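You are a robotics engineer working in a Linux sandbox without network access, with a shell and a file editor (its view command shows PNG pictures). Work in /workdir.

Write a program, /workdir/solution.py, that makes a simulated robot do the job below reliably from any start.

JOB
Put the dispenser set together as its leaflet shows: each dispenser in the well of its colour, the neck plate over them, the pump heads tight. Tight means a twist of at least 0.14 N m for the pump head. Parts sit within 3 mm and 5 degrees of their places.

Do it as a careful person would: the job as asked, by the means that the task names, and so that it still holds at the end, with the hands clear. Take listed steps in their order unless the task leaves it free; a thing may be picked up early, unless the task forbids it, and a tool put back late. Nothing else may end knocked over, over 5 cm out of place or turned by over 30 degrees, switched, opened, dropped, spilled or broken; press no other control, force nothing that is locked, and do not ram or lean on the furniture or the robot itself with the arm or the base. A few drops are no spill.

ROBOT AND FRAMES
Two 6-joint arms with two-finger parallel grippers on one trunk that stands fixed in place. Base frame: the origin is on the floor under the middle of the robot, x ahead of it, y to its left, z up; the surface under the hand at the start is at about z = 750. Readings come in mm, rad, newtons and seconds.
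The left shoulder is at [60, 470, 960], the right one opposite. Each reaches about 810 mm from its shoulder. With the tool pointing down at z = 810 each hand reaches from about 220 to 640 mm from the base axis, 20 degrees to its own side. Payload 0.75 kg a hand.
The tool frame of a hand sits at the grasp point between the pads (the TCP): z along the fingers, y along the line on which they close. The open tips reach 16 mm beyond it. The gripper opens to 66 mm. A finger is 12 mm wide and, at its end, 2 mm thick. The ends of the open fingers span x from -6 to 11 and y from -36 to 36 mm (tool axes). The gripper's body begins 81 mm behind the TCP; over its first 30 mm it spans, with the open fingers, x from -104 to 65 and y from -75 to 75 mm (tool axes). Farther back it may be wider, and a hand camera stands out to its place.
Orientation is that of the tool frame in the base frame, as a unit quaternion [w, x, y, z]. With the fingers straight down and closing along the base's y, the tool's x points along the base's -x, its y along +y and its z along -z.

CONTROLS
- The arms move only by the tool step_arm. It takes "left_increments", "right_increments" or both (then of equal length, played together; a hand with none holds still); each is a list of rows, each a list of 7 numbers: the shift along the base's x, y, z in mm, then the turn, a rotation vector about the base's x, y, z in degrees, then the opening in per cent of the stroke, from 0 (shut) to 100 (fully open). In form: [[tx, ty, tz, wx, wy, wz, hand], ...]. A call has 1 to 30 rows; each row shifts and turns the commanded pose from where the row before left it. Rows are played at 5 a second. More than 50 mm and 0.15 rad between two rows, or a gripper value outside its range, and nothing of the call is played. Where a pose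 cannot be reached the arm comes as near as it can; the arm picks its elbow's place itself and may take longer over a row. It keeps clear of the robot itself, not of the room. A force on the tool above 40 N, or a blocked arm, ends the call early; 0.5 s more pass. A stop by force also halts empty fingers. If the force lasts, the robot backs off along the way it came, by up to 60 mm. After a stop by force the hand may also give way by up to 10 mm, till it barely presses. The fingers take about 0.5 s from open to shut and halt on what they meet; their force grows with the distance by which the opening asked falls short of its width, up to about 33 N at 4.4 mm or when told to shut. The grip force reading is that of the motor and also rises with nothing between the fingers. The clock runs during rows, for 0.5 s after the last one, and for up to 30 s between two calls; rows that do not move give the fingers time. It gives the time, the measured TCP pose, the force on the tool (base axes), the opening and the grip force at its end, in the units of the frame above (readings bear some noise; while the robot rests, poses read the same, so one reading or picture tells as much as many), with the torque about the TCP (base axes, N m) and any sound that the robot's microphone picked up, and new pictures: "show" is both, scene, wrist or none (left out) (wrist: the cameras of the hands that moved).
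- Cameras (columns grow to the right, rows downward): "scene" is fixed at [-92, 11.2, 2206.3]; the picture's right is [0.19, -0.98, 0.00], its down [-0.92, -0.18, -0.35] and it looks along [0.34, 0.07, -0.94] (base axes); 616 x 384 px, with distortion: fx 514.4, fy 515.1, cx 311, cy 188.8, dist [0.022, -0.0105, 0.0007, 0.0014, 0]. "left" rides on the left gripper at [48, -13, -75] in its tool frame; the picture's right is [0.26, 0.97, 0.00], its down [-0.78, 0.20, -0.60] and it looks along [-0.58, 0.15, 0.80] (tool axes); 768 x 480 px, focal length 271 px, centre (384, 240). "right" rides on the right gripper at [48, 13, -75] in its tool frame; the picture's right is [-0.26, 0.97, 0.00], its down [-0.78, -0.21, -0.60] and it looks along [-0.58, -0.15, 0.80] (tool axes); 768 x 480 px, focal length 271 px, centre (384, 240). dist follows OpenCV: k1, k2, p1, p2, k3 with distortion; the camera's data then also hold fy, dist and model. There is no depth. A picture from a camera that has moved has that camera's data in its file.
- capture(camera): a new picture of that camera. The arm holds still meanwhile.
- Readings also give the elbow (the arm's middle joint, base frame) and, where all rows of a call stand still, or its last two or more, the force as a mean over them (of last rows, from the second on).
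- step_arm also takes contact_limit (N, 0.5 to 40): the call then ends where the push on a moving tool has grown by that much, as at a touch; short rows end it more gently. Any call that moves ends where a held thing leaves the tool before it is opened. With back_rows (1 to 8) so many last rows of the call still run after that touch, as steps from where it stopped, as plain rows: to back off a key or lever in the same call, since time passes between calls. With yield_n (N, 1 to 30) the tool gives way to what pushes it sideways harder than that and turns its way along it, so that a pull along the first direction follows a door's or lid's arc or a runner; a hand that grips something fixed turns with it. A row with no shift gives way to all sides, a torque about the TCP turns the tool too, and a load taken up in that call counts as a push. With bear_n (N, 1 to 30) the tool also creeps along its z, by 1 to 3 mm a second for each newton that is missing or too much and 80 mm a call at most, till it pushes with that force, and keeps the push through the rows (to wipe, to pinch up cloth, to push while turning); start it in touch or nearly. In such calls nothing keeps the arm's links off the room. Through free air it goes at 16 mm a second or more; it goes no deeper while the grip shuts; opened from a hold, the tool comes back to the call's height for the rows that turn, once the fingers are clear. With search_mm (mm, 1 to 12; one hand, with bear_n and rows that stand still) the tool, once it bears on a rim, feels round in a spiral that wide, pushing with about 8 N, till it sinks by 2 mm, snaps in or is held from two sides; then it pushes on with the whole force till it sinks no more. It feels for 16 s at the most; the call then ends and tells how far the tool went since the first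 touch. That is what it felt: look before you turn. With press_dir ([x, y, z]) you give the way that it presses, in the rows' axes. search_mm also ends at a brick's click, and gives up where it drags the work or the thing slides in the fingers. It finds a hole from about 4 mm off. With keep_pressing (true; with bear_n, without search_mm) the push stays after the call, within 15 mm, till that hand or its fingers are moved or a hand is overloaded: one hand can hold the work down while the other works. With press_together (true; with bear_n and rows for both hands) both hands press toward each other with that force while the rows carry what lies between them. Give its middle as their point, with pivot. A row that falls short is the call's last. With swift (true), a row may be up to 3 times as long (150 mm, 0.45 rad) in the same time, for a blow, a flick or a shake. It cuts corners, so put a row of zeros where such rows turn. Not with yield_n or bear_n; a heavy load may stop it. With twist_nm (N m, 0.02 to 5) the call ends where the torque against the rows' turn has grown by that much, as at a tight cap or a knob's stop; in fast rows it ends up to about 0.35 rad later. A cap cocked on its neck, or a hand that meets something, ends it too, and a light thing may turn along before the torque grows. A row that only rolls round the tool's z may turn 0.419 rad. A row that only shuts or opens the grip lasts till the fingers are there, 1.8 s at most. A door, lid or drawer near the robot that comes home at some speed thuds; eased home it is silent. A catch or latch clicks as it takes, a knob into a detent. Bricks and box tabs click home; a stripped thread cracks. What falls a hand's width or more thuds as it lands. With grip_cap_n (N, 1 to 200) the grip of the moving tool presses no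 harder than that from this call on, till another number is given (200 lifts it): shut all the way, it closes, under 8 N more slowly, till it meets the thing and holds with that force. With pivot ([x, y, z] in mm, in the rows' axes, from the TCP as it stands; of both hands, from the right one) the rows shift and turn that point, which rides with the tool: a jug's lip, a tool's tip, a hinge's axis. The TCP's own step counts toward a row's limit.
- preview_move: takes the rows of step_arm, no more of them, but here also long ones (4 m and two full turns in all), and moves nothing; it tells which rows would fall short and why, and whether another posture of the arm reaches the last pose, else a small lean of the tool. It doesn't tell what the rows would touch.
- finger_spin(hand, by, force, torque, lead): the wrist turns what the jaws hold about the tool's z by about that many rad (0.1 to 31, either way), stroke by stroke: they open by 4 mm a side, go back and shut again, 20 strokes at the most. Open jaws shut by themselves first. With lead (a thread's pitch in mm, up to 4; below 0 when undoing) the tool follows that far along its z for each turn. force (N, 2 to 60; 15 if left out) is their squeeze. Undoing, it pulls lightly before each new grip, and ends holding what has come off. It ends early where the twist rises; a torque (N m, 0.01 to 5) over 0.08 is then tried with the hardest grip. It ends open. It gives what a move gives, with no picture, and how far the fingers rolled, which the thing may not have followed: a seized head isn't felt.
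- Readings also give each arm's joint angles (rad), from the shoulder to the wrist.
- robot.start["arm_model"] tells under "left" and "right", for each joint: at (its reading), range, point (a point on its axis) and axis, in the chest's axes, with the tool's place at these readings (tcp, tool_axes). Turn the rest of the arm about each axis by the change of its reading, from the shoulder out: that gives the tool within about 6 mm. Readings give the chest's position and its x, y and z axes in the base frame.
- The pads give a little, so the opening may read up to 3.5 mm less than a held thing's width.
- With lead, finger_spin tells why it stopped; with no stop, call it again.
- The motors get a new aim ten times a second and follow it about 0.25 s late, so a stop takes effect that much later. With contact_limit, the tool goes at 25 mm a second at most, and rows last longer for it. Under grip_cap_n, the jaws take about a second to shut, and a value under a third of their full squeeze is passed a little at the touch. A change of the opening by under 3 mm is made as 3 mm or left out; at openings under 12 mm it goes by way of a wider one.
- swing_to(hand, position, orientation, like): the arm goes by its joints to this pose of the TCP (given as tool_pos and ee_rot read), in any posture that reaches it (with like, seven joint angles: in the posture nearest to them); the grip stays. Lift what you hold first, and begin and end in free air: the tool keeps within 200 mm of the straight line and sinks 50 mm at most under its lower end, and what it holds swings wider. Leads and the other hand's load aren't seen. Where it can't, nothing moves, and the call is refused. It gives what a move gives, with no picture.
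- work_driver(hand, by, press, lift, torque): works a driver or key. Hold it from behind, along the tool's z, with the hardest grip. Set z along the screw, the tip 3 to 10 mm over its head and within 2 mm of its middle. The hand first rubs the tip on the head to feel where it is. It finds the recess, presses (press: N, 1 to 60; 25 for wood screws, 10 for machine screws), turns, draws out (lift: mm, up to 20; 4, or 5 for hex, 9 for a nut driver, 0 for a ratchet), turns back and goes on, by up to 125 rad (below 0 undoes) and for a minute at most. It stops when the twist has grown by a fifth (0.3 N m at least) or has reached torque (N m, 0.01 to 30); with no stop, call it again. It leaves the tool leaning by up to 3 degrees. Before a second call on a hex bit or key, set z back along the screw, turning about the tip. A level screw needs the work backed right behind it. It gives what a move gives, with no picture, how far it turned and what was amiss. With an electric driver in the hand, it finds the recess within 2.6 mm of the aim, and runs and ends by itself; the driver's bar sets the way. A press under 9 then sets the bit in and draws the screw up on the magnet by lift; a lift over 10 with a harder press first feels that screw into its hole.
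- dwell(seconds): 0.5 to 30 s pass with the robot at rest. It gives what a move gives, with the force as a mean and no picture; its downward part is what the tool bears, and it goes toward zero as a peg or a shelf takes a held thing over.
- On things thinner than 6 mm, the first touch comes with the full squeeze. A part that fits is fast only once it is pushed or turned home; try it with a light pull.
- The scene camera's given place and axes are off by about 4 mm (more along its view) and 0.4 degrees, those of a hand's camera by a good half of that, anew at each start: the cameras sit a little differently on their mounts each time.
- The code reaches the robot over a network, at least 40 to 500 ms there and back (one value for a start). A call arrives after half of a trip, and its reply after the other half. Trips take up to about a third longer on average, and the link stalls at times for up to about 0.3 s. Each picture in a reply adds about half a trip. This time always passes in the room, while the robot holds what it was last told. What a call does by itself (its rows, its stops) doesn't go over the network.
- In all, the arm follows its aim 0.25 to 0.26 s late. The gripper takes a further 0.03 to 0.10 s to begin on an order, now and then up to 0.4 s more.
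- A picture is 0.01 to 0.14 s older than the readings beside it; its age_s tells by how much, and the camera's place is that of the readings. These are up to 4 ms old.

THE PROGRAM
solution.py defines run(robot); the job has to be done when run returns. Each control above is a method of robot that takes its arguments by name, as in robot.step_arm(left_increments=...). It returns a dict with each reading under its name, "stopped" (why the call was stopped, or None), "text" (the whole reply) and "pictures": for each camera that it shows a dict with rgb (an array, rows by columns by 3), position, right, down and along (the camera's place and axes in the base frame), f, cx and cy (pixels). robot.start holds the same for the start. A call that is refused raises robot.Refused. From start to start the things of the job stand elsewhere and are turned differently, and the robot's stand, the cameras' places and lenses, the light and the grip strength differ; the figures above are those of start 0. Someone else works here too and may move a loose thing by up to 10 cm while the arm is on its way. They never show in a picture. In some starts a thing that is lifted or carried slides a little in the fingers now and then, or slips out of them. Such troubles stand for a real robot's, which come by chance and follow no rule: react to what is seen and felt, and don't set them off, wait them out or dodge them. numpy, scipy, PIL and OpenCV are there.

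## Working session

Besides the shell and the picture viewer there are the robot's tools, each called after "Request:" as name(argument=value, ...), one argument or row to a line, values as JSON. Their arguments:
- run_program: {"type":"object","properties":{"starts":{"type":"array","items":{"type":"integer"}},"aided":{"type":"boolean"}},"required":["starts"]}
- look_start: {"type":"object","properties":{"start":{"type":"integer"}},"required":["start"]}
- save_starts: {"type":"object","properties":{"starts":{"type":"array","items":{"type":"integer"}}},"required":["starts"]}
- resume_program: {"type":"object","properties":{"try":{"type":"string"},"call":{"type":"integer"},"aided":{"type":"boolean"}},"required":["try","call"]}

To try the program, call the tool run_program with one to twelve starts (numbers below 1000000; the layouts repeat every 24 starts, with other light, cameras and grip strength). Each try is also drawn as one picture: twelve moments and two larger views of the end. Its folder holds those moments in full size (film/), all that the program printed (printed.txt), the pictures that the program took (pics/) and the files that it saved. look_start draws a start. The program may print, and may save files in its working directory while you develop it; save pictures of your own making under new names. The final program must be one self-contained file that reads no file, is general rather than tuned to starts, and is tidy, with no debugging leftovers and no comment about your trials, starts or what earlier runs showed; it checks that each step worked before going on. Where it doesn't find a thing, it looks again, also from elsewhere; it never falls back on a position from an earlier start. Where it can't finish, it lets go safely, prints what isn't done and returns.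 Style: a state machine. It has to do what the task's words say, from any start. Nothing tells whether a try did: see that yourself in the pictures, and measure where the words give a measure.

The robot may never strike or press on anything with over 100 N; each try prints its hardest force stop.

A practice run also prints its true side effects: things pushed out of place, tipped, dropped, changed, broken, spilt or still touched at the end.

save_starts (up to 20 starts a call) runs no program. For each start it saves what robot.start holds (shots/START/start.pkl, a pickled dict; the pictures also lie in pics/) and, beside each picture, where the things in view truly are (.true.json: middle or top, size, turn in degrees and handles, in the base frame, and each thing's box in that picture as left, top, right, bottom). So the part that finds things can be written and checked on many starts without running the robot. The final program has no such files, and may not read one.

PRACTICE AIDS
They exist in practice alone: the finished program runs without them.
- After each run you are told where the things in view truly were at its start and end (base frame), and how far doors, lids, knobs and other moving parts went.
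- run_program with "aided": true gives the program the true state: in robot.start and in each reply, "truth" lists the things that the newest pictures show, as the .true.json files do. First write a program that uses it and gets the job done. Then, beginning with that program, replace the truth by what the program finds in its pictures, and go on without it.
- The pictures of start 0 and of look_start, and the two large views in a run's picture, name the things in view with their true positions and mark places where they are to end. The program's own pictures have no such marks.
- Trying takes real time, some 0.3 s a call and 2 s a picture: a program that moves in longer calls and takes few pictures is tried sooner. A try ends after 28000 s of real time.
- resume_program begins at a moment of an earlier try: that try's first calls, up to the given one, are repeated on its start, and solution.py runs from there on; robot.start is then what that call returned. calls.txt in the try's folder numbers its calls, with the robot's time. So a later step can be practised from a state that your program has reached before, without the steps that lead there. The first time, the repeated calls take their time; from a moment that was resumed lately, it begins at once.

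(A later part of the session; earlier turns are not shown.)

```bash
cd /workdir && cat src/k_plan.py
```

```text
# ---------------------------------------------------------------- planning

Move = collections.namedtuple("Move", "merit arm part hold width opening origin goal use")

RUN_UP = 8.0  # the drop over which a part is brought into line
UPRIGHT_REACH = 568.0  # how far from its shoulder a hand works well pointing straight down
HANDY = 24.0  # the merit below which a move is cramped


def best_of(moves):
    return max(filter(None, moves), key=lambda move: move.merit, default=None)


class Planner:
    """Chooses arms, holds and goals that are in reach and leave the most room."""

    def __init__(self, arms, room):
        self.arms, self.room = arms, room
        self.random = np.random.default_rng(0)
        self.margin, self.moved = 3.0, []

    def sift(self, side, stations, openings, costs, bodies, least):
        """The indices, merits and clearances of candidates in reach that have the least room at all their stations."""
        joints, least_ease = inverse(side, stations[0]), 0.07 if self.margin > 2 else 0.04
        merits = -3 * (abs(joints[:, 3]) - 1.3).clip(0) - 12 * (0.95 - joints[:, 2]).clip(0) - costs
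        order = np.argsort(-merits + self.random.normal(0, 5, len(merits)))
        order = order[(leeway(joints[order]) > least_ease) & (stations[0][order, 2, 2] < -0.15)][:5000]
        joints = inverse(side, np.array([tools[order] for tools in stations]))
        ease = leeway(joints).min(0)
        space = np.where(ease > least_ease, 30.0, least)
        for postures, coarseness in [(joints[0], 11), (joints[0], 3), *zip(joints, itertools.repeat(1))]:
            space[np.cumsum(space > least) > 200 * coarseness ** 1.35] = least
            for opening in np.unique(openings):
                live = (space > least) & (openings[order] == opening)
                space[live] = np.minimum(space[live], self.room.arm_space(
                    side, postures[live], hand_balls(opening)[::coarseness], bodies, grazing=True))
        merits = merits[order] + 30 * np.minimum(ease, 0.25) + np.interp(space, (0, 3, 7, 20), (-10, 0, 10, 15))
        return order[space > least], merits[space > least], space[space > least]

    def grasps(self, arm, part, starts, use):
        """Moves, still without a goal, by which the arm can take the part at one of the poses.

        Where few are found, the search closes in on those with the most room.
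        """
        draws = self.random.random((7, 30000))
        for allowance in (5, 2, 0):
            holds, widths, costs = part.grips(draws, use)
            origins = starts[(draws[5] * len(starts)).astype(int)]
            openings = np.minimum(widths + 9 + 5 * np.floor(3 * draws[6]), FULL_OPENING)
            tools = origins @ inv(holds)
            stations = [*(backed(tools, distance) for distance in (0, 15, 32, APPROACH)), shifted(tools, 45 * Z)]
            order, merits, space = self.sift(arm.side, stations, openings, costs - 0.4 * (openings - widths),
                                             self.room.known(part), self.margin - allowance)
            for width in np.unique(widths):
                balls = hand_balls(width)
                squeeze = part.at(pose()).distance(apply(inv(holds[order]), balls[:, :3])) - 2 * balls[:, 3].clip(0, 4)
                space[(squeeze.min(1) < -0.5) & (widths[order] == width)] = -np.inf
            if np.sum(space > self.margin) > 60 or not len(order):
                break
            best = self.random.choice(order[np.argsort(-space)[:40]], 2000)
            draws = (draws[:, best] + self.random.normal(0, 0.03, (7, len(best)))).clip(0, 0.999)
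        return [Move(merit, arm, part, holds[i], widths[i], openings[i], origins[i], None, use)
                for i, merit in zip(order[space > self.margin], merits[space > self.margin])]

    def pairings(self, grasps, goals, bonus):
        """Moves that pair an arm's grasps with goals at which it can let go."""
        if not grasps or not len(goals):
            return []
        merits, (arm, *_), (part, *_), holds, widths, *_, (use, *_) = zip(*grasps)
        i, j = np.divmod(self.random.permutation(len(grasps) * len(goals))[:40000], len(goals))
        tools = goals[j] @ inv(np.array(holds))[i]
        rise = {Use.SEAT: part.STOPS[0] + RUN_UP, Use.CARRY: 30, Use.DRAG: 5}[use]
        stations = [tools, backed(tools, 20), backed(tools, APPROACH), shifted(tools, rise / 2 * Z), shifted(tools, rise * Z)]
        costs = -np.take(merits, i) - bonus[j]
        if use is Use.DRAG:
            costs += self.drag_costs(arm.side, part, tools, goals[j], np.array(holds)[i])
        order, merits, _ = self.sift(arm.side, stations, np.minimum(np.take(widths, i) + RELEASE, FULL_OPENING),
                                     costs, self.room.known(part), self.margin)
        return [grasps[i[k]]._replace(merit=merit, goal=goals[j[k]]) for k, merit in zip(order, merits)]

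    def drag_costs(self, side, part, tools, goals, holds):
        """A drag is best made by the leading end, and without turning the arm's soft base."""
        starts = part.pose @ inv(holds)
        leading = np.sum(unit(starts[:, :2, 3] - part.place[:2]) * unit((goals - part.pose)[:, :2, 3]), 1)
        return 150 * abs(inverse(side, tools) - inverse(side, starts))[:, 0] - 6 * leading

    def moves(self, part, use, goals, bonus, starts=None):
        """Ways for either arm to bring a part, from its pose or one of those given, to a goal."""
        starts = part.pose[None] if starts is None else starts
        return [move for arm in self.arms if len(starts) and len(goals)
                for move in self.pairings(self.grasps(arm, part, starts, use), goals, bonus)]

    def by_way_of(self, moves, use, ends):
        """The best of the moves after which the part can be taken anew and brought to one of the ends."""
        onward = moves and best_of(self.moves(moves[0].part, use, np.array([move.goal for move in moves]),
                                              np.array([move.merit for move in moves]), ends))
        return onward and best_of(move for move in moves if np.array_equal(move.goal, onward.goal))

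    def free_seats(self, part):
        """Seats and their merits; of the necks, the middle one is best taken first."""
        seats = self.room.seats(part)
        for other in self.room.known(part):
            if self.room.on_neck(other):
                seats = seats[norm(seats[:, :3, 3] - other.place, axis=1) > 30]
        return seats, -0.05 * norm((seats - self.room.caddy.pose)[:, :2, 3], axis=1)

    def on_board(self, part, axes, rim, count):
        """Random poses of a part resting on the board with the given axes, turned any way."""
        board = self.room.board
        turned = pose(axes=spin(2, self.random.uniform(-np.pi, np.pi, count)) @ axes)
        points = apply(turned, part.corners)
        limit = board.extent[:2] - rim
        low, high = -limit - points[..., :2].min(1), limit - points[..., :2].max(1)
        places = np.c_[low + (high - low) * self.random.random((count, 2)), -points[..., 2].min(1)]
        return board.pose @ shifted(turned, places)

    def free_spots(self, part):
        """Poses on the board with room round them, and their merits; a lying bottle is best stood up."""
        roll, attitudes = heading(part.pose[2]), [np.eye(3)]
        if isinstance(part, Pump):
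            attitudes = spin(1, -np.pi / 2) @ spin(2, np.array([-25, 0, 25]) * DEG - roll)
        elif isinstance(part, Bottle) and part.pose[2, 2] < 0.8:
            attitudes.append(spin(1, -np.pi / 2) @ spin(2, wrap(roll, np.pi / 2) - roll))
        spots = np.vstack([self.on_board(part, axes, 20 if isinstance(part, Pump) else 8, 4000 // len(attitudes))
                           for axes in attitudes])
        space = self.room.space(shifted(spots, 3 * Z), part.balls[::3], self.room.known(part), grazing=True)
        bonus = 0.4 * space.clip(0, 45) + 25 * spots[:, 2, 2] - 8 * angle(spots[:, 2, :3], part.pose[2, :3])
        return spots[space > 10], bonus[space > 10]

    def to_seat(self, part):
        return best_of(self.moves(part, Use.SEAT, *self.free_seats(part)))

    def aside(self, part):
        return best_of(self.moves(part, Use.CARRY, *self.free_spots(part)))

    def toward_seat(self, part):
        """A move that lays a part better for its seat, or that at least draws a bottle out of a tight place."""
        spots, bonus = self.free_spots(part)
        move = self.by_way_of(self.moves(part, Use.CARRY, spots, bonus), Use.SEAT, self.free_seats(part)[0])
        if move or not isinstance(part, Bottle) or part.pose[2, 2] > 0.5:
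            return move
        steps = self.random.uniform(-1, 1, (900, 6)) * [110, 110, 0, 0, 0, 70 * DEG]
        steps[:, :2] *= self.random.uniform(0.2, 1, (900, 1))
        goals = np.array([nudged(part.pose, step) for step in steps])
        return self.by_way_of(self.drags(part, goals, -0.05 * np.array([*map(size, steps)])), Use.CARRY, spots)

    def swept(self, part, goal):
        return np.array([nudged(part.pose, share * gap(part.pose, goal)) for share in np.linspace(0, 1, 11)])

    def drags(self, part, goals, bonus):
        """Moves that draw a part straight over the surface that it rests on."""
        room = self.room
        others = room.known(*room.assembly().parts) if part is room.caddy else room.known(part)
        ways = np.array([self.swept(part, goal) for goal in goals]).reshape(-1, 11, 4, 4)
        space = room.space(shifted(ways, 12 * Z), part.balls[::2], others, grazing=True)
        ground = room.height(apply(ways, part.corners)).min(-1)
        free = ((space > np.linspace(-3, 12, 11)) & (ground > ground[:, :1].clip(None, 0) - 1.5)).all(1)
        return self.moves(part, Use.DRAG, goals[free], (bonus + 0.2 * space[:, -1].clip(0, 45))[free])

    def overreach(self, caddies):
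        """By how much the farthest well lies beyond the reach of an upright hand."""
        wells = apply(caddies, lattice(WELLS, [0], [0]))
        return np.min([stretch(side, wells) for side in SIDES], 0).max(-1) - UPRIGHT_REACH

    def stands(self):
        """Poses of the caddy with all wells in reach, the handiest first, and their merits."""
        room, caddy = self.room, self.room.caddy
        goals = self.on_board(caddy, np.eye(3), 6, 40000)
        goals = goals[self.overreach(goals) < -8]
        wells = apply(goals, lattice(WELLS, [0], [100]))
        bonus = (-0.12 * norm(wells - apply(caddy.pose, lattice(WELLS, [0], [100])), axis=2).max(1)
                 - 0.2 * self.overreach(goals).clip(-25) + 0.1 * room.terrain.distance(wells).min(1).clip(0, 130)
                 - 0.1 * np.max([stretch(side, wells) for side in SIDES], (0, 2)).clip(690))
        order = np.argsort(-bonus + self.random.normal(0, 4, len(bonus)))[:300]
        return goals[order], bonus[order]

    def restand(self, parts):
        """Of a few unlike slides of the set, the one that leaves the most parts a way on, after their count."""
        room, caddy, tried = self.room, self.room.caddy, []
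        moves = self.drags(caddy, *self.stands())
        while moves and len(tried) < 6 and all(ways < len(parts) for ways, _ in tried):
            move = best_of(moves)
            moves = [other for other in moves if size(gap(other.goal, move.goal)) > 30]
            room.shift(caddy, move.goal)
            tried.append((sum(self.onward(part) is not None for part in parts), move))
            room.shift(caddy, move.origin)
        return max(tried, key=lambda item: item[0], default=(0, None))

    def with_load(self, move):
        """The move again, else one aside, for the part as it now lies in the fingers; or None."""
        part, grasp = move.part, move._replace(merit=0, hold=move.arm.hold)
        goals = self.free_seats(part) if move.use is Use.SEAT else (move.goal[None], np.zeros(1))
        for self.margin in (3.0, 0.5):
            for again in filter(None, [best_of(self.pairings([grasp], *goals))]):
                return again
        return best_of(self.pairings([grasp._replace(use=Use.CARRY)], *self.free_spots(part)))

    def straddle(self, arm, pump, width):
        """The upright tool pose round a pump head's collar or top, clear of the nozzles, with the longest stroke."""
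        room = self.room
        turns = heading(pump.pose[:3, 0]) + np.add.outer((0, 180), (-10, 0, 10)).ravel() * DEG
        level = (25 if width == Pump.COLLAR else 50.5) + np.clip(room.offset(pump)[2], -THREAD_LENGTH, 6)
        tools = pose(apply(room.seat(pump), level * Z), spin(2, turns) @ DOWN)
        rolls = inverse(arm.side, tools)[:, 5]
        space = room.space(tools, hand_balls(width + RELEASE), [other for other in room.pumps if other is not pump])
        return tools[np.argmin(np.where(rolls > LOWEST[5] + 0.12, rolls - space.clip(None, 3), np.inf))]

    def burdens(self, part):
        """The loose pieces that lie on or over a part."""
        def over(other):
            points = apply(other.pose, other.balls[:, :3])
            return any(part.distance(points - drop * Z).min() < min(part.distance(points).min() - 1, 1)
                       for drop in (3, 7, 12, 18, 24, 30))

        return [other for other in self.room.loose() if other.place[2] > part.place[2] and over(other)]

    def make_room(self, part, poses, plan):
        """A move aside of a loose piece that lies near the part's poses and keeps the plan from working."""
        points = apply(poses, part.balls[:, :3])
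        near = {other: other.distance(points).min() for other in self.room.loose() if other is not part}
        hidden, culprit = {}, None
        for other in sorted(near, key=near.get):
            if not culprit and near[other] < 100:
                hidden[other], other.pose = other.pose, None
                culprit = plan() and other
        for other in hidden:
            other.pose = hidden[other]
        return culprit and self.aside((self.burdens(culprit) or [culprit])[0])

    def onward(self, part):
        """The move to the part's seat, unless that is so cramped that a detour is better."""
        move = self.to_seat(part)
        return move if move and (move.merit > HANDY or part in self.moved) else self.toward_seat(part) or move

    def options(self):
        """Moves that bring the job on, from the most direct to those that only make room."""
        room = self.room
        due = [part for part in room.loose() if type(part) is type(room.loose()[0])]
        free = [part for part in due if not self.burdens(part)]
        if isinstance(due[0], Pump) and self.overreach(room.caddy.pose) > 0:
            yield self.restand(free)[1]
            goals, bonus = self.stands()
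            yield self.make_room(room.caddy, np.r_[[room.caddy.pose], goals[:5]], lambda: self.drags(room.caddy, goals, bonus))
            return
        if isinstance(due[0], Pump):
            yield best_of(move for move in map(self.to_seat, free) if move and move.merit > HANDY)
        side = min(SIDES, key=lambda side: sum(stretch(side, part.place) for part in due))
        free.sort(key=lambda part: (part.pose[2, 2] > 0.5, -stretch(side, room.seat(part)[:3, 3])))
        yield from map(self.onward, free)
        for part in due:
            yield from map(self.aside, self.burdens(part))
            yield self.make_room(part, part.pose, functools.partial(self.onward, part))
        yield from (self.aside(part) for part in free if part not in self.moved[-2:])
        if self.margin < 3:
            ways, move = self.restand(free)
            yield move if ways else None
        if self.margin < 1:
            yield from map(self.aside, free)

    def next_move(self):
        for self.margin in (3.0, 2.0, 0.5, -1.0):
            for move in filter(None, self.options()):
                self.moved.append(move.part)
                return move
        raise Setback("no part can be moved safely")
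```

```bash
cd /workdir && cat src/a_geom.py src/g_fit.py dev/wrap.py
```

```text
import collections
import copy
import enum
import functools
import itertools

import cv2
import numpy as np
from scipy import ndimage, sparse
from scipy.sparse.csgraph import connected_components
from scipy.spatial.distance import cdist
from scipy.spatial.transform import Rotation

# ---------------------------------------------------------------- geometry
# Lengths are in mm, angles in rad, and a pose is a 4 x 4 matrix.

X, Y, Z = np.eye(3)
DEG = np.pi / 180
norm = np.linalg.norm


def unit(v):
    return v / np.maximum(norm(v, axis=-1, keepdims=True), 1e-9)


def rot(vector):
    return Rotation.from_rotvec(vector).as_matrix()


def rotvec(matrix):
    return Rotation.from_matrix(matrix).as_rotvec()


def spin(axis, angle):
    """Rotation matrices about coordinate axis 0, 1 or 2."""
    angle = np.asarray(angle, float)
    i, j = (axis + 1) % 3, (axis + 2) % 3
    m = np.zeros(angle.shape + (3, 3))
    m[..., axis, axis] = 1
    m[..., i, i] = m[..., j, j] = np.cos(angle)
    m[..., j, i] = np.sin(angle)
    m[..., i, j] = -m[..., j, i]
    return m


def pose(place=(0, 0, 0), axes=np.eye(3)):
    place = np.asarray(place, float)
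    t = np.zeros(np.broadcast_shapes(place.shape[:-1], axes.shape[:-2]) + (4, 4))
    t[..., :3, :3], t[..., :3, 3], t[..., 3, 3] = axes, place, 1
    return t


def inv(t):
    axes = np.swapaxes(t[..., :3, :3], -1, -2)
    return pose(-(axes @ t[..., :3, 3:])[..., 0], axes)


def apply(t, points):
    points = np.asarray(points, float)
    if points.ndim == 1:
        return t[..., :3, :3] @ points + t[..., :3, 3]
    return points @ np.swapaxes(t[..., :3, :3], -1, -2) + t[..., None, :3, 3]


def shifted(t, shift):
    return pose(t[..., :3, 3] + shift, t[..., :3, :3])


def backed(t, distance):
    return t @ pose(-distance * Z)


def nudged(t, step):
    """The pose after a shift and a turn about its own origin, in base axes."""
    return pose(t[:3, 3] + step[:3], rot(step[3:]) @ t[:3, :3])


def gap(a, b):
    """The step that nudges pose a to pose b."""
    return np.r_[b[:3, 3] - a[:3, 3], rotvec(b[:3, :3] @ a[:3, :3].T)]


def size(step):
    """A step's length, with a degree counting as much as 1.2 mm."""
    return max(norm(step[:3]), 70 * norm(step[3:]))


def frame(z, y):
    """Axes with the given z, and y as near to the given one as can be."""
    z = unit(np.asarray(z, float))
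    x = unit(np.cross(y, z))
    return np.stack(np.broadcast_arrays(x, np.cross(z, x), z), -1)


def angle(a, b):
    return np.arccos(np.clip(np.sum(unit(a) * unit(b), -1), -1, 1))


def wrap(a, period=2 * np.pi):
    return (a + period / 2) % period - period / 2


def heading(v):
    return np.arctan2(v[..., 1], v[..., 0])


# ------------------------------------------------- fitting shapes to edges

# Shares of an outline that lie on edges if a part is not there, if it may be, and if it surely is.
POOR, FAIR, GOOD = 0.4, 0.5, 0.63


class Evidence:
    """The edges that pictures show near a part's outline.

    Each visible outline sample has a row in: offsets and weights of the edges
    across it (pixels, 0 to 1), and slopes of its place with the part's motion.
    """

    def __init__(self, part, views, bodies, reach):
        self.views, self.counts = [], []
        steps = np.arange(-reach - 2, reach + 2.1, 0.5)
        points, slopes, profiles = [np.zeros((0, 3))], [np.zeros((0, 3))], [np.zeros((0, len(steps), 3))]
        for view in views:
            spots, ways = part.outline(view.eye)
            seen = view.sees(spots, bodies) & ~part.hides(spots, view.eye, -0.2)
            spots, ways = spots[seen], ways[seen]
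            pixels = view.project(spots)
            along = view.project(spots + ways) - pixels
            keep = norm(along, axis=1) > 0.3
            if keep.sum() < 5:
                continue
            spots, pixels, along = spots[keep], pixels[keep], unit(along[keep])
            across = along[:, ::-1] * [1, -1]
            combs = pixels[:, None] + steps[:, None] * across[:, None]
            profiles.append(view.pick(view.rgb, combs + np.multiply.outer([-1, 0, 1], along[:, None])).mean(0))
            slopes.append(np.sum((view.project(spots[:, None] + np.eye(3)) - pixels[:, None]) * across[:, None], 2))
            points.append(spots)
            self.views.append(view)
            self.counts.append(len(spots))
        self.points, slopes = np.vstack(points), np.vstack(slopes)
        self.slopes = np.c_[slopes, np.cross(self.points - part.place, slopes)]
        profiles = np.vstack(profiles)
        strength = norm(profiles[:, 3:] - profiles[:, :-3], axis=2)
        before, at, after = strength[:, :-2], strength[:, 1:-1], strength[:, 2:]
        faint = 4 + 0.08 * profiles[:, 2:-3].mean(2)
        weights = np.where((at > before) & (at >= after), at ** 2 / (at ** 2 + faint ** 2), 0)
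        offsets = steps[2:-3] + 0.25 + 0.25 * (after - before) / np.maximum(2 * at - before - after, 1e-3)
        order = np.argsort(-weights, axis=1)[:, :1 + reach // 2]
        self.weights, self.offsets = (np.take_along_axis(a, order, 1) for a in (weights, offsets))
        self.reach = reach

    def agreement(self, moves, width):
        """The share of the outline that lies on edges after each move of the part."""
        ticks = np.arange(-4 * self.reach, 4 * self.reach + 1, dtype=np.float32) / 4
        table = np.zeros((len(self.points), len(ticks)), np.float32)
        for weight, offset in zip(np.float32(self.weights.T), np.float32(self.offsets.T)):
            table = np.maximum(table, weight[:, None] * (1 - ((ticks - offset[:, None]) / (2 * width)) ** 2))
        table[:, [0, -1]] = 0
        columns = np.clip(np.float32(4 * moves) @ np.float32(self.slopes.T) + len(ticks) / 2, 0, len(ticks) - 1)
        return table.take(columns.astype(np.int32) + len(ticks) * np.arange(len(table))).sum(1) / (len(table) + 5)

    def pulls(self, move, width):
        """Each sample's distance from its likeliest edge after a move, and the trust in that."""
        misses = self.offsets - (self.slopes @ move)[:, None]
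        trust = self.weights * np.exp(-0.5 * (misses / width) ** 2)
        return misses[np.arange(len(misses)), trust.argmax(1)], trust.max(1)


def freedom(shift, turn, lift=None, lean=None):
    """How far a part may be off, as rows of moves in base axes."""
    return np.diag([shift, shift, lift or shift, *np.array([lean or turn, lean or turn, turn]) * DEG])


def fit(part, views, bodies, play, rounds=(2.0, 1.0)):
    """Moves the part to where its outline meets the edges; gives the share that does."""
    random, start = np.random.default_rng(0), part.pose
    for width in rounds:
        evidence = Evidence(part, views, bodies, int(6 * width))
        moves = random.normal(size=(500, len(play))) @ play * (width / rounds[0]) ** 1.5
        moves[0] = 0
        for blur in (1, 1, 0.7, 0.5):
            best = moves[np.argsort(-evidence.agreement(moves, width * blur), kind="stable")[:16]]
            moves = np.vstack([best, np.repeat(best[:8], 25, 0)
                               + random.normal(0, 0.17, (200, 16)) @ (best - best.mean(0))])
        part.pose = nudged(part.pose, best[0])
    prior = np.linalg.inv(play.T @ play + freedom(0.2, 0.2) ** 2)
    for width in (1.0, 0.7):
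        evidence, move = Evidence(part, views, bodies, 3), np.zeros(6)
        for _ in range(5):
            miss, trust = evidence.pulls(move, width)
            weighted = evidence.slopes.T * trust
            move += np.linalg.solve(weighted @ evidence.slopes + prior,
                                    weighted @ miss - prior @ (gap(start, part.pose) + move))
        part.pose = nudged(part.pose, move)
    return evidence.agreement(move[None], 0.7)[0]


def best_fit(part, poses, views, bodies, play, enough=1.0):
    """The quality and pose of the best fit from the poses, or of the first that is good enough."""
    best = 0, part.pose
    for start in poses:
        twin = part.at(start)
        best = max(best, (fit(twin, views, bodies, play), twin.pose), key=lambda item: item[0])
        if best[0] > enough:
            break
    return best




# ======== DEV wrapper: logs, snapshots
import pickle, time, traceback, os, sys
np.set_printoptions(precision=1, suppress=True, linewidth=220)
class D: f=None; calls=0; truth={}; job=None; views=[]; servo=[]; n=0; off=np.zeros(3); t0=time.time(); sim=0; crops=[]; reg=[]
def log(*a):
    D.f = D.f or open('log.txt','w'); D.f.write(' '.join(map(str,a))+'\n'); D.f.flush()
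print = lambda *a: log('PRINT',*a)
NAME={'work board':'work board','caddy':'dispenser caddy','teal dispenser':'shampoo dispenser','orange dispenser':'shower gel dispenser','purple dispenser':'body lotion dispenser','neck plate':'neck plate','pump head':'pump head'}
def terr(p):
    c=apply(p.pose,[4.5,0,0] if p.name=='pump head' else [0,0,27] if p.name=='work board' else [0,0,0])-D.off
    L=D.truth.get(NAME.get(p.name))
    if not L: return ''
    t=min(L,key=lambda t:norm(c-t['centre'])); return f"err{c-t['centre']} tilt {angle(p.pose[:3,2],Z)/DEG:.1f}/{t['tilt']} z{t['centre'][2]}"
class Bot:
    def __init__(s,r): s.r=r; s.start=r.start; s.Refused=r.Refused
    def __getstate__(s): return {}
    def seen(s,r):
        D.calls+=1; D.sim=r.get('time_s',D.sim); by={}
        for t in r.get('truth') or []: by.setdefault(t['name'],[]).append(t)
        D.truth.update(by)
        if r.get('stopped') or any(not l.startswith(('left_','right_','chest','time','taken','left joints','right joints','hardest','stops so')) for l in r['text'].strip().split('\n')): log('  STOP',D.calls,r.get('stopped'),' | '.join(l for l in r['text'].split('\n') if not l.startswith(('left_','right_','chest','time','left joints','right joints','hardest','stops so')))[:400])
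        for k in r:
            if 'sound' in k or 'heard' in k: log('  SOUND',D.calls,k,r[k])
        return r
    def step_arm(s,**k): return s.seen(s.r.step_arm(**k))
    def capture(s,**k): return s.seen(s.r.capture(**k))
def hook(cls,name,after=None,before=None):
    f=getattr(cls,name)
    def g(self,*a,**k):
        c=before(self,*a,**k) if before else None
        r=f(self,*a,**k)
        if after: after(self,r,c,*a,**k)
        return r
    setattr(cls,name,g)
def crop(v,p,txt):
    im=(255*(v.rgb[...,::-1]/255.)**.6).astype('u1'); c=v.project(p.place); k=float(np.clip(norm(v.eye-p.place)*100/(norm(p.extent)*v.f),.5,3))
    if p.name=='neck': c=v.project(apply(p.pose,58*Z)); k=norm(v.eye-apply(p.pose,58*Z))*4/v.f
    im=cv2.warpAffine(im,np.float32([[k,0,130-k*c[0]],[0,k,110-k*c[1]]]),(260,220))
    P,_=p.outline(v.eye); P=P[v.sees(P,D.job.room.known(*[q for q in D.job.room.parts if q.name==p.name],*getattr(p,'parts',[])))&~p.hides(P,v.eye,-.2)]
    for u in (v.project(P)-c)*k+[130,110]: cv2.circle(im,tuple(np.round(u).clip(-999,999).astype(int).tolist()),0,(0,255,0),-1)
    if p.name=='pump head': cv2.circle(im,tuple(np.round((v.project(apply(p.pose,[24,0,43]))-c)*k+[130,110]).clip(-999,999).astype(int).tolist()),4,(0,0,255),-1)
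    cv2.putText(im,txt,(2,12),0,.4,(0,0,255)); return im
def flush():
    for i in range(0,len(D.crops),30):
        L=D.crops[i:i+30]; L=L+[L[0]*0]*(-len(L)%6); cv2.imwrite(f'fits{i//30}.jpg',np.vstack([np.hstack(L[j:j+6]) for j in range(0,len(L),6)]))
    pickle.dump(D.servo,open('servo.pkl','wb'))
def enter(name):
    def b(job):
        log(f'== {name} call {D.calls} sim {D.sim} real {time.time()-D.t0:.0f} cpu {time.process_time():.0f}')
        if name!='survey':
            cal=job.eyes.calibration; keep=cal.views,cal.features,cal.links,job.room.terrain.field; cal.views,cal.features,cal.links,job.room.terrain.field=[],[],[],None
            pickle.dump((name,job,D.off,D.calls),open(f'snap{D.calls}.pkl','wb')); cal.views,cal.features,cal.links,job.room.terrain.field=keep
    return b
for st in State:
    if st.name!='END': hook(Job,st.name.lower(),before=enter(st.name.lower()))
_fit=fit
def fit(part,views,*a,**k):
    p0=part.pose; q=_fit(part,views,*a,**k); who=sys._getframe(1).f_code.co_name
    if who=='best_fit': who=sys._getframe(2).f_code.co_name
    if who=='look':
        g=gap(p0,part.pose); D.reg.append((q,norm(g[:3]),norm(g[3:])/DEG))
        if q<.5 or norm(g[:3])>3: log(f'   reg q{q:.2f} d{g[:3]}{g[3:]/DEG} #{D.calls}')
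    elif who!='appraise':
        g=gap(p0,part.pose); main=who!='refit' or (D.job.move and D.job.move.part.name==part.name and D.job.move.part.pose is not None and norm(D.job.move.part.place-part.place)<30)
        if main or q<.58 or size(g)>2.5: log(f'   fit {who} {part.name} n{len(views)} q{q:.2f} d{g[:3]}{g[3:]/DEG}',terr(part))
        if main or q<.55: D.crops+=[crop(v,part,f'{D.calls} {who} {q:.2f}') for v in views[:2]]
    return q
def lm(m):
    if not m: return 'None'
    a,b=m.origin@inv(m.hold),m.goal@inv(m.hold)
    return f'{m.arm.side} {m.part.name} merit {m.merit:.0f} w{m.width:.0f}/{m.opening:.0f} from {m.origin[:3,3]} tilt {angle(a[:3,2],-Z)/DEG:.0f} to {m.goal[:3,3]} tilt {angle(b[:3,2],-Z)/DEG:.0f} at {inv(m.hold)[:3,3]}'
hook(Planner,'next_move',lambda s,r,c: log('  plan',s.margin,lm(r)))
hook(Planner,'with_load',lambda s,r,c,*a: log('  replan',s.margin,lm(r)))
hook(Arm,'glide',lambda s,r,c,t,**k: log(f'   glide {s.side[0]} {c[2]:.0f}mm to {t[:3,3]} calls {D.calls-c[0]} left {r:.1f} dF {s.force-c[1]} o{s.opening:.1f} #{D.calls}'),lambda s,t,**k:(D.calls,s.force,size(gap(s.tool,t))))
hook(Arm,'play',lambda s,r,c,*a,**k: D.servo.append((D.calls,s.side,(a[0][-1],s.lead),s.read,s.force,s.torque,s.opening,s.load and s.load.name,sys._getframe(2).f_code.co_name)))
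hook(Arm,'roll',lambda s,r,c,t: D.f.write(f' {r*100:.0f}'))
def stock(s,r,c,views):
    if 'dispenser caddy' in D.truth and not D.off.any(): D.off=s.room.caddy.place-D.truth['dispenser caddy'][0]['centre']
    log('  stock doubt',round(s.calibration.doubt,2),'off',D.off,getattr(s,'label_merit',0))
    for p in s.room.known(): log('   ',p.name,p.place,terr(p))
def dump(s,views):
    if os.path.exists('/workdir/tmp/DUMP'):
        V=[copy.copy(v) for v in views]
        for v in V: v.rgb=cv2.imencode('.png',v.rgb)[1]; v.clear=cv2.imencode('.png',v.clear)[1]
        pickle.dump((V,s.cloud,[p.pose for p in s.room.parts]),open(f'stock{D.calls}.pkl','wb'))
hook(Eyes,'take_stock',stock,dump)
_v=Arm.view
def _view(s,p):
    v=_v(s,p); v.call=D.calls; return v
Arm.view=_view
import types
_m=types.ModuleType('sol'); sys.modules['sol']=_m
for _k,_c in list(globals().items()):
    if isinstance(_c,type) and _c.__module__==Job.__module__ and _c is not Job: _c.__module__='sol'; setattr(_m,_k,_c)
Job.__module__=Move.__module__='sol'; _m.Job=Job; _m.Move=Move
def restore(path,bot=None):
    name,job,D.off,D.calls=pickle.load(open(path,'rb')); job.robot=bot
    for a in job.arms: a.robot=bot; a.__dict__.setdefault('lead',np.eye(6)[1]); a.__dict__.setdefault('goal',a.read); a.__dict__.setdefault('bias',pose()); a.__dict__.setdefault('aimed',np.zeros(6))
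    job.room.__dict__.setdefault('surveyed',True); job.planner.__dict__.setdefault('moved',[])
    job.room.terrain.build(job.eyes.cloud,job.room.board,[]); D.job=job
    return name,job
def run(robot):
    bot=Bot(robot)
    try:
        if robot.start['time_s']>1:
            name,job=restore(open('/workdir/tmp/RESUME').read().strip(),bot); job.run(State[name.upper()])
        else:
            D.job=Job(bot); D.job.run()
    except Exception: log(traceback.format_exc())
    if D.reg: log('reg',(np.percentile(D.reg,[10,50,90],axis=0).T*[[100],[1],[10]]).ravel())
    log(f'== END call {D.calls} sim {D.sim} real {time.time()-D.t0:.0f} cpu {time.process_time():.0f}'); flush()
hook(Job,'stroke',lambda s,r,c,*a: log(f'\n  stroke tight {r} o{c} z{s.room.offset(s.pump)[2]:.1f}'),lambda s,*a:round(s.room.offset(s.pump)[2],1))
hook(Job,'screw',lambda s,r,c: log(f'  screwed z{s.room.offset(s.pump)[2]:.1f}',terr(s.pump)))
hook(Arm,'drag',lambda s,r,c,t: log(f'   drag {s.side[0]} {c[1]:.0f}mm calls {D.calls-c[0]} left {r:.1f}'),lambda s,t:(D.calls,size(gap(s.tool,t))))
```

```bash
cd /workdir && cat src/b_kin.py src/d_view.py && cat tmp/ed.py
```

```text
# -------------------------------------------------------------- kinematics
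# Joints: base turn, shoulder, elbow, forearm roll, wrist bend, tool roll.

SIDES = ("left", "right")
SIGN = {"left": 1, "right": -1}
SHOULDER = {side: np.array([60.0, 470.0 * SIGN[side], 960.0]) for side in SIDES}
UPPER_ARM, FOREARM, HAND = np.array([59.55, 0.0, 300.0]), 300.0, 199.7
LOWEST = np.array([-3.05, -1.81, 0.42, -3.05, 0.25, -3.05])
HIGHEST = np.array([3.05, 1.22, 3.10, 3.05, 2.19, 3.05])
SAG = np.array([0, 1.3, 1.6, 0, 0, 0])  # how far the joints hang below their aims, in units of their friction
FULL_OPENING = 66.0
DOWN = np.diag([-1.0, 1.0, -1.0])


def chain(side, q):
    """The tool's pose, and a point on each joint's axis and its direction."""
    q = np.moveaxis(np.asarray(q, float), -1, 0)
    base = spin(2, q[0])
    upper = base @ spin(1, q[1])
    fore = upper @ spin(1, q[2])
    rolled = fore @ spin(2, q[3])
    tool = rolled @ spin(1, q[4]) @ spin(2, q[5])
    elbow = SHOULDER[side] + upper @ UPPER_ARM
    wrist = elbow + FOREARM * fore[..., 2]
    shoulder = np.broadcast_to(SHOULDER[side], elbow.shape)
    points = np.stack([shoulder, shoulder, elbow, wrist, wrist, wrist], -2)
    axes = np.stack([base[..., 2], base[..., 1], base[..., 1],
                     fore[..., 2], rolled[..., 1], tool[..., 2]], -2)
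    return pose(wrist + HAND * tool[..., 2], tool), points, axes


def forward(side, q):
    return chain(side, q)[0]


def jacobian(side, q, point=(0, 0, 0)):
    """How a point of the tool shifts, and how the tool turns, with each joint."""
    tool, points, axes = chain(side, q)
    return np.c_[np.cross(axes, apply(tool, point) - points), axes].T


def friction(side, q):
    """How far each joint's aim leads it while it moves."""
    return np.array([2.3, 0.032 * stretch(side, backed(forward(side, q), 110)[:3, 3]), 6.5, 3, 2.7, 2]).clip(2) / 1000


def inverse(side, t):
    """Joint angles for tool poses, with the elbow up and the wrist bent down."""
    wrist = t[..., :3, 3] - HAND * t[..., :3, 2] - SHOULDER[side]
    upper, offset = norm(UPPER_ARM), np.arctan2(UPPER_ARM[0], UPPER_ARM[2])
    cosine = (np.sum(wrist ** 2, -1) - upper ** 2 - FOREARM ** 2) / (2 * upper * FOREARM)
    bend = np.arccos(np.clip(cosine, -1, 1))
    q1 = heading(wrist)
    q2 = (np.arctan2(norm(wrist[..., :2], axis=-1), wrist[..., 2]) - offset
          - np.arctan2(FOREARM * np.sin(bend), upper + FOREARM * np.cos(bend)))
    q3 = bend + offset
    m = np.swapaxes(spin(2, q1) @ spin(1, q2 + q3), -1, -2) @ t[..., :3, :3]
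    return np.stack([q1, q2, q3, np.arctan2(m[..., 1, 2], m[..., 0, 2]),
                     np.arccos(np.clip(m[..., 2, 2], -1, 1)),
                     np.arctan2(m[..., 2, 1], -m[..., 2, 0])], -1)


def leeway(q):
    """How far joints stay from their limits, the wrist from the base, the hand
    from the forearm, and the elbow from sticking out beside the robot."""
    lean = q[..., 1]
    elbow = UPPER_ARM[0] * np.cos(lean) + UPPER_ARM[2] * np.sin(lean)
    wrist = elbow + FOREARM * np.sin(lean + q[..., 2])
    return np.min([np.minimum(q - LOWEST, HIGHEST - q).min(-1), (wrist - 70) / FOREARM,
                   np.maximum(1.8 - q[..., 4], 2.3 - abs(q[..., 5])),
                   (125 + elbow * abs(np.sin(q[..., 0]))) / FOREARM], 0)


def stretch(side, points):
    """The level distance of points from a shoulder."""
    return norm((points - SHOULDER[side])[..., :2], axis=-1)


def slack(side, t):
    """The leeway of tool poses; it is negative out of reach."""
    return leeway(inverse(side, t))


# ---------------------------------------------------------------- pictures


class View:
    """A hand camera's picture, with where it was taken and what was in the way."""

    def __init__(self, side, picture, read, opening, screens, calibration):
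        self.side, self.read, self.screens = side, read, screens
        self.rgb, self.f = picture["rgb"], picture["f"]
        self.centre = np.array([picture["cx"], picture["cy"]]) - 0.5
        axes = Rotation.from_matrix(np.c_[picture["right"], picture["down"], picture["along"]])
        self.mount = inv(read) @ pose(picture["position"], axes.as_matrix())
        self.locate(calibration)
        self.clear = np.ones(self.rgb.shape[:2], np.uint8)
        for sign in (1, -1):
            finger = self.project(apply(self.tool, finger_points(sign, opening, FINGER[:, 0])))
            cv2.fillConvexPoly(self.clear, cv2.convexHull(finger.astype(np.int32)), 0)
        self.clear = cv2.erode(self.clear, np.ones((25, 25)))
        self.clear[:4] = self.clear[-4:] = self.clear[:, :4] = self.clear[:, -4:] = 0

    def locate(self, calibration, bias=np.eye(4)):
        self.tool = bias @ calibration.true_tool(self.side, self.read)
        self.camera = self.tool @ calibration.true_mount(self.side, self.mount)
        self.eye = self.camera[:3, 3]

    def project(self, points):
        local = (points - self.eye) @ self.camera[:3, :3]
        return local[..., :2] / np.maximum(local[..., 2:], 3) * self.f + self.centre

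    @staticmethod
    def pick(image, pixels, blend=cv2.INTER_LINEAR):
        """The image's values at an array of pixels; zero outside."""
        flat = pixels.reshape(-1, 2).astype(np.float32)
        sheet = np.pad(flat, ((0, 512 - len(flat) % 512), (0, 0))).reshape(-1, 512, 2)
        values = cv2.remap(image, sheet, None, blend).reshape(-1, *image.shape[2:])
        return np.float32(values[:len(flat)]).reshape(pixels.shape[:-1] + image.shape[2:])

    def shows(self, pixels):
        return self.pick(self.clear, pixels, cv2.INTER_NEAREST) > 0

    def sees(self, points, bodies):
        """Which points lie in the picture, hidden neither by the bodies nor by the other arm."""
        seen = self.shows(self.project(points))
        if seen.any():
            middle = points.mean(0)
            way, radius = unit(self.eye - middle), norm(points - middle, axis=1).max()
            for body in [*bodies, *self.screens]:
                if norm(np.cross(body.place - middle, way)) < radius + norm(body.extent):
                    seen[seen] = ~body.hides(points[seen], self.eye, 1.0 if body in self.screens else -1.0)
        return seen

    def tint(self, name):
        """An image, from 0 to 1, of how well each pixel shows a tint; the fingers set the white balance."""
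        fingers = np.median(self.rgb[::8, ::8][self.clear[::8, ::8] == 0], 0) + 8
        red, green, blue = cv2.split(np.log((cv2.boxFilter(self.rgb, cv2.CV_32F, (3, 3)) + 8) / np.float32(fingers)))
        u, v = red - green, blue - green
        if name == "black":
            hollow = cv2.morphologyEx(red, cv2.MORPH_BLACKHAT, np.ones((61, 61)))
            return np.clip(np.minimum((hollow - 0.25) / 0.3, (0.26 - np.hypot(u, v)) / 0.1), 0, 1)
        if name == "white":
            ridge = cv2.morphologyEx(blue, cv2.MORPH_TOPHAT, np.ones((13, 13)))
            return cv2.dilate(np.clip((ridge - 0.15) / 0.25, 0, 1), np.ones((3, 3)))
        image = np.clip({"teal": (-u - 0.12 - np.maximum(v, 0)) / 0.15,
                         "orange": np.minimum(-v - 0.5, 3 * (u - 0.28)) / 0.2,
                         "purple": (np.minimum(v, 2.5 * u) - 0.08) / 0.12,
                         "brown": np.minimum(u - 0.05, 1.9 * u + v) / 0.06,
                         "grey": (0.2 - np.hypot(u, 0.7 * v)) / 0.1}[name], 0, 1)
        if name in COLOURS:
            for outline in cv2.findContours(np.uint8(image > 0.5), cv2.RETR_EXTERNAL, cv2.CHAIN_APPROX_SIMPLE)[0]:
                if len(outline) > 20:
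                    cv2.fillConvexPoly(image, cv2.convexHull(outline), 1)
        return image

    def sample(self, points):
        pixels = self.project(points)
        return self.pick(self.rgb, pixels), self.shows(pixels)


def path(f): return '/workdir/'+(f if '/' in f else f'src/{f}.py')
def sub(f,a,b):
    f=path(f); s=open(f).read(); assert s.count(a)==1,(f,a,s.count(a)); open(f,'w').write(s.replace(a,b))
def cut(f,a,b,new):
    f=path(f); s=open(f).read(); i=s.index(a); j=s.index(b,i+1) if b else len(s); open(f,'w').write(s[:i]+new+s[j:])
```

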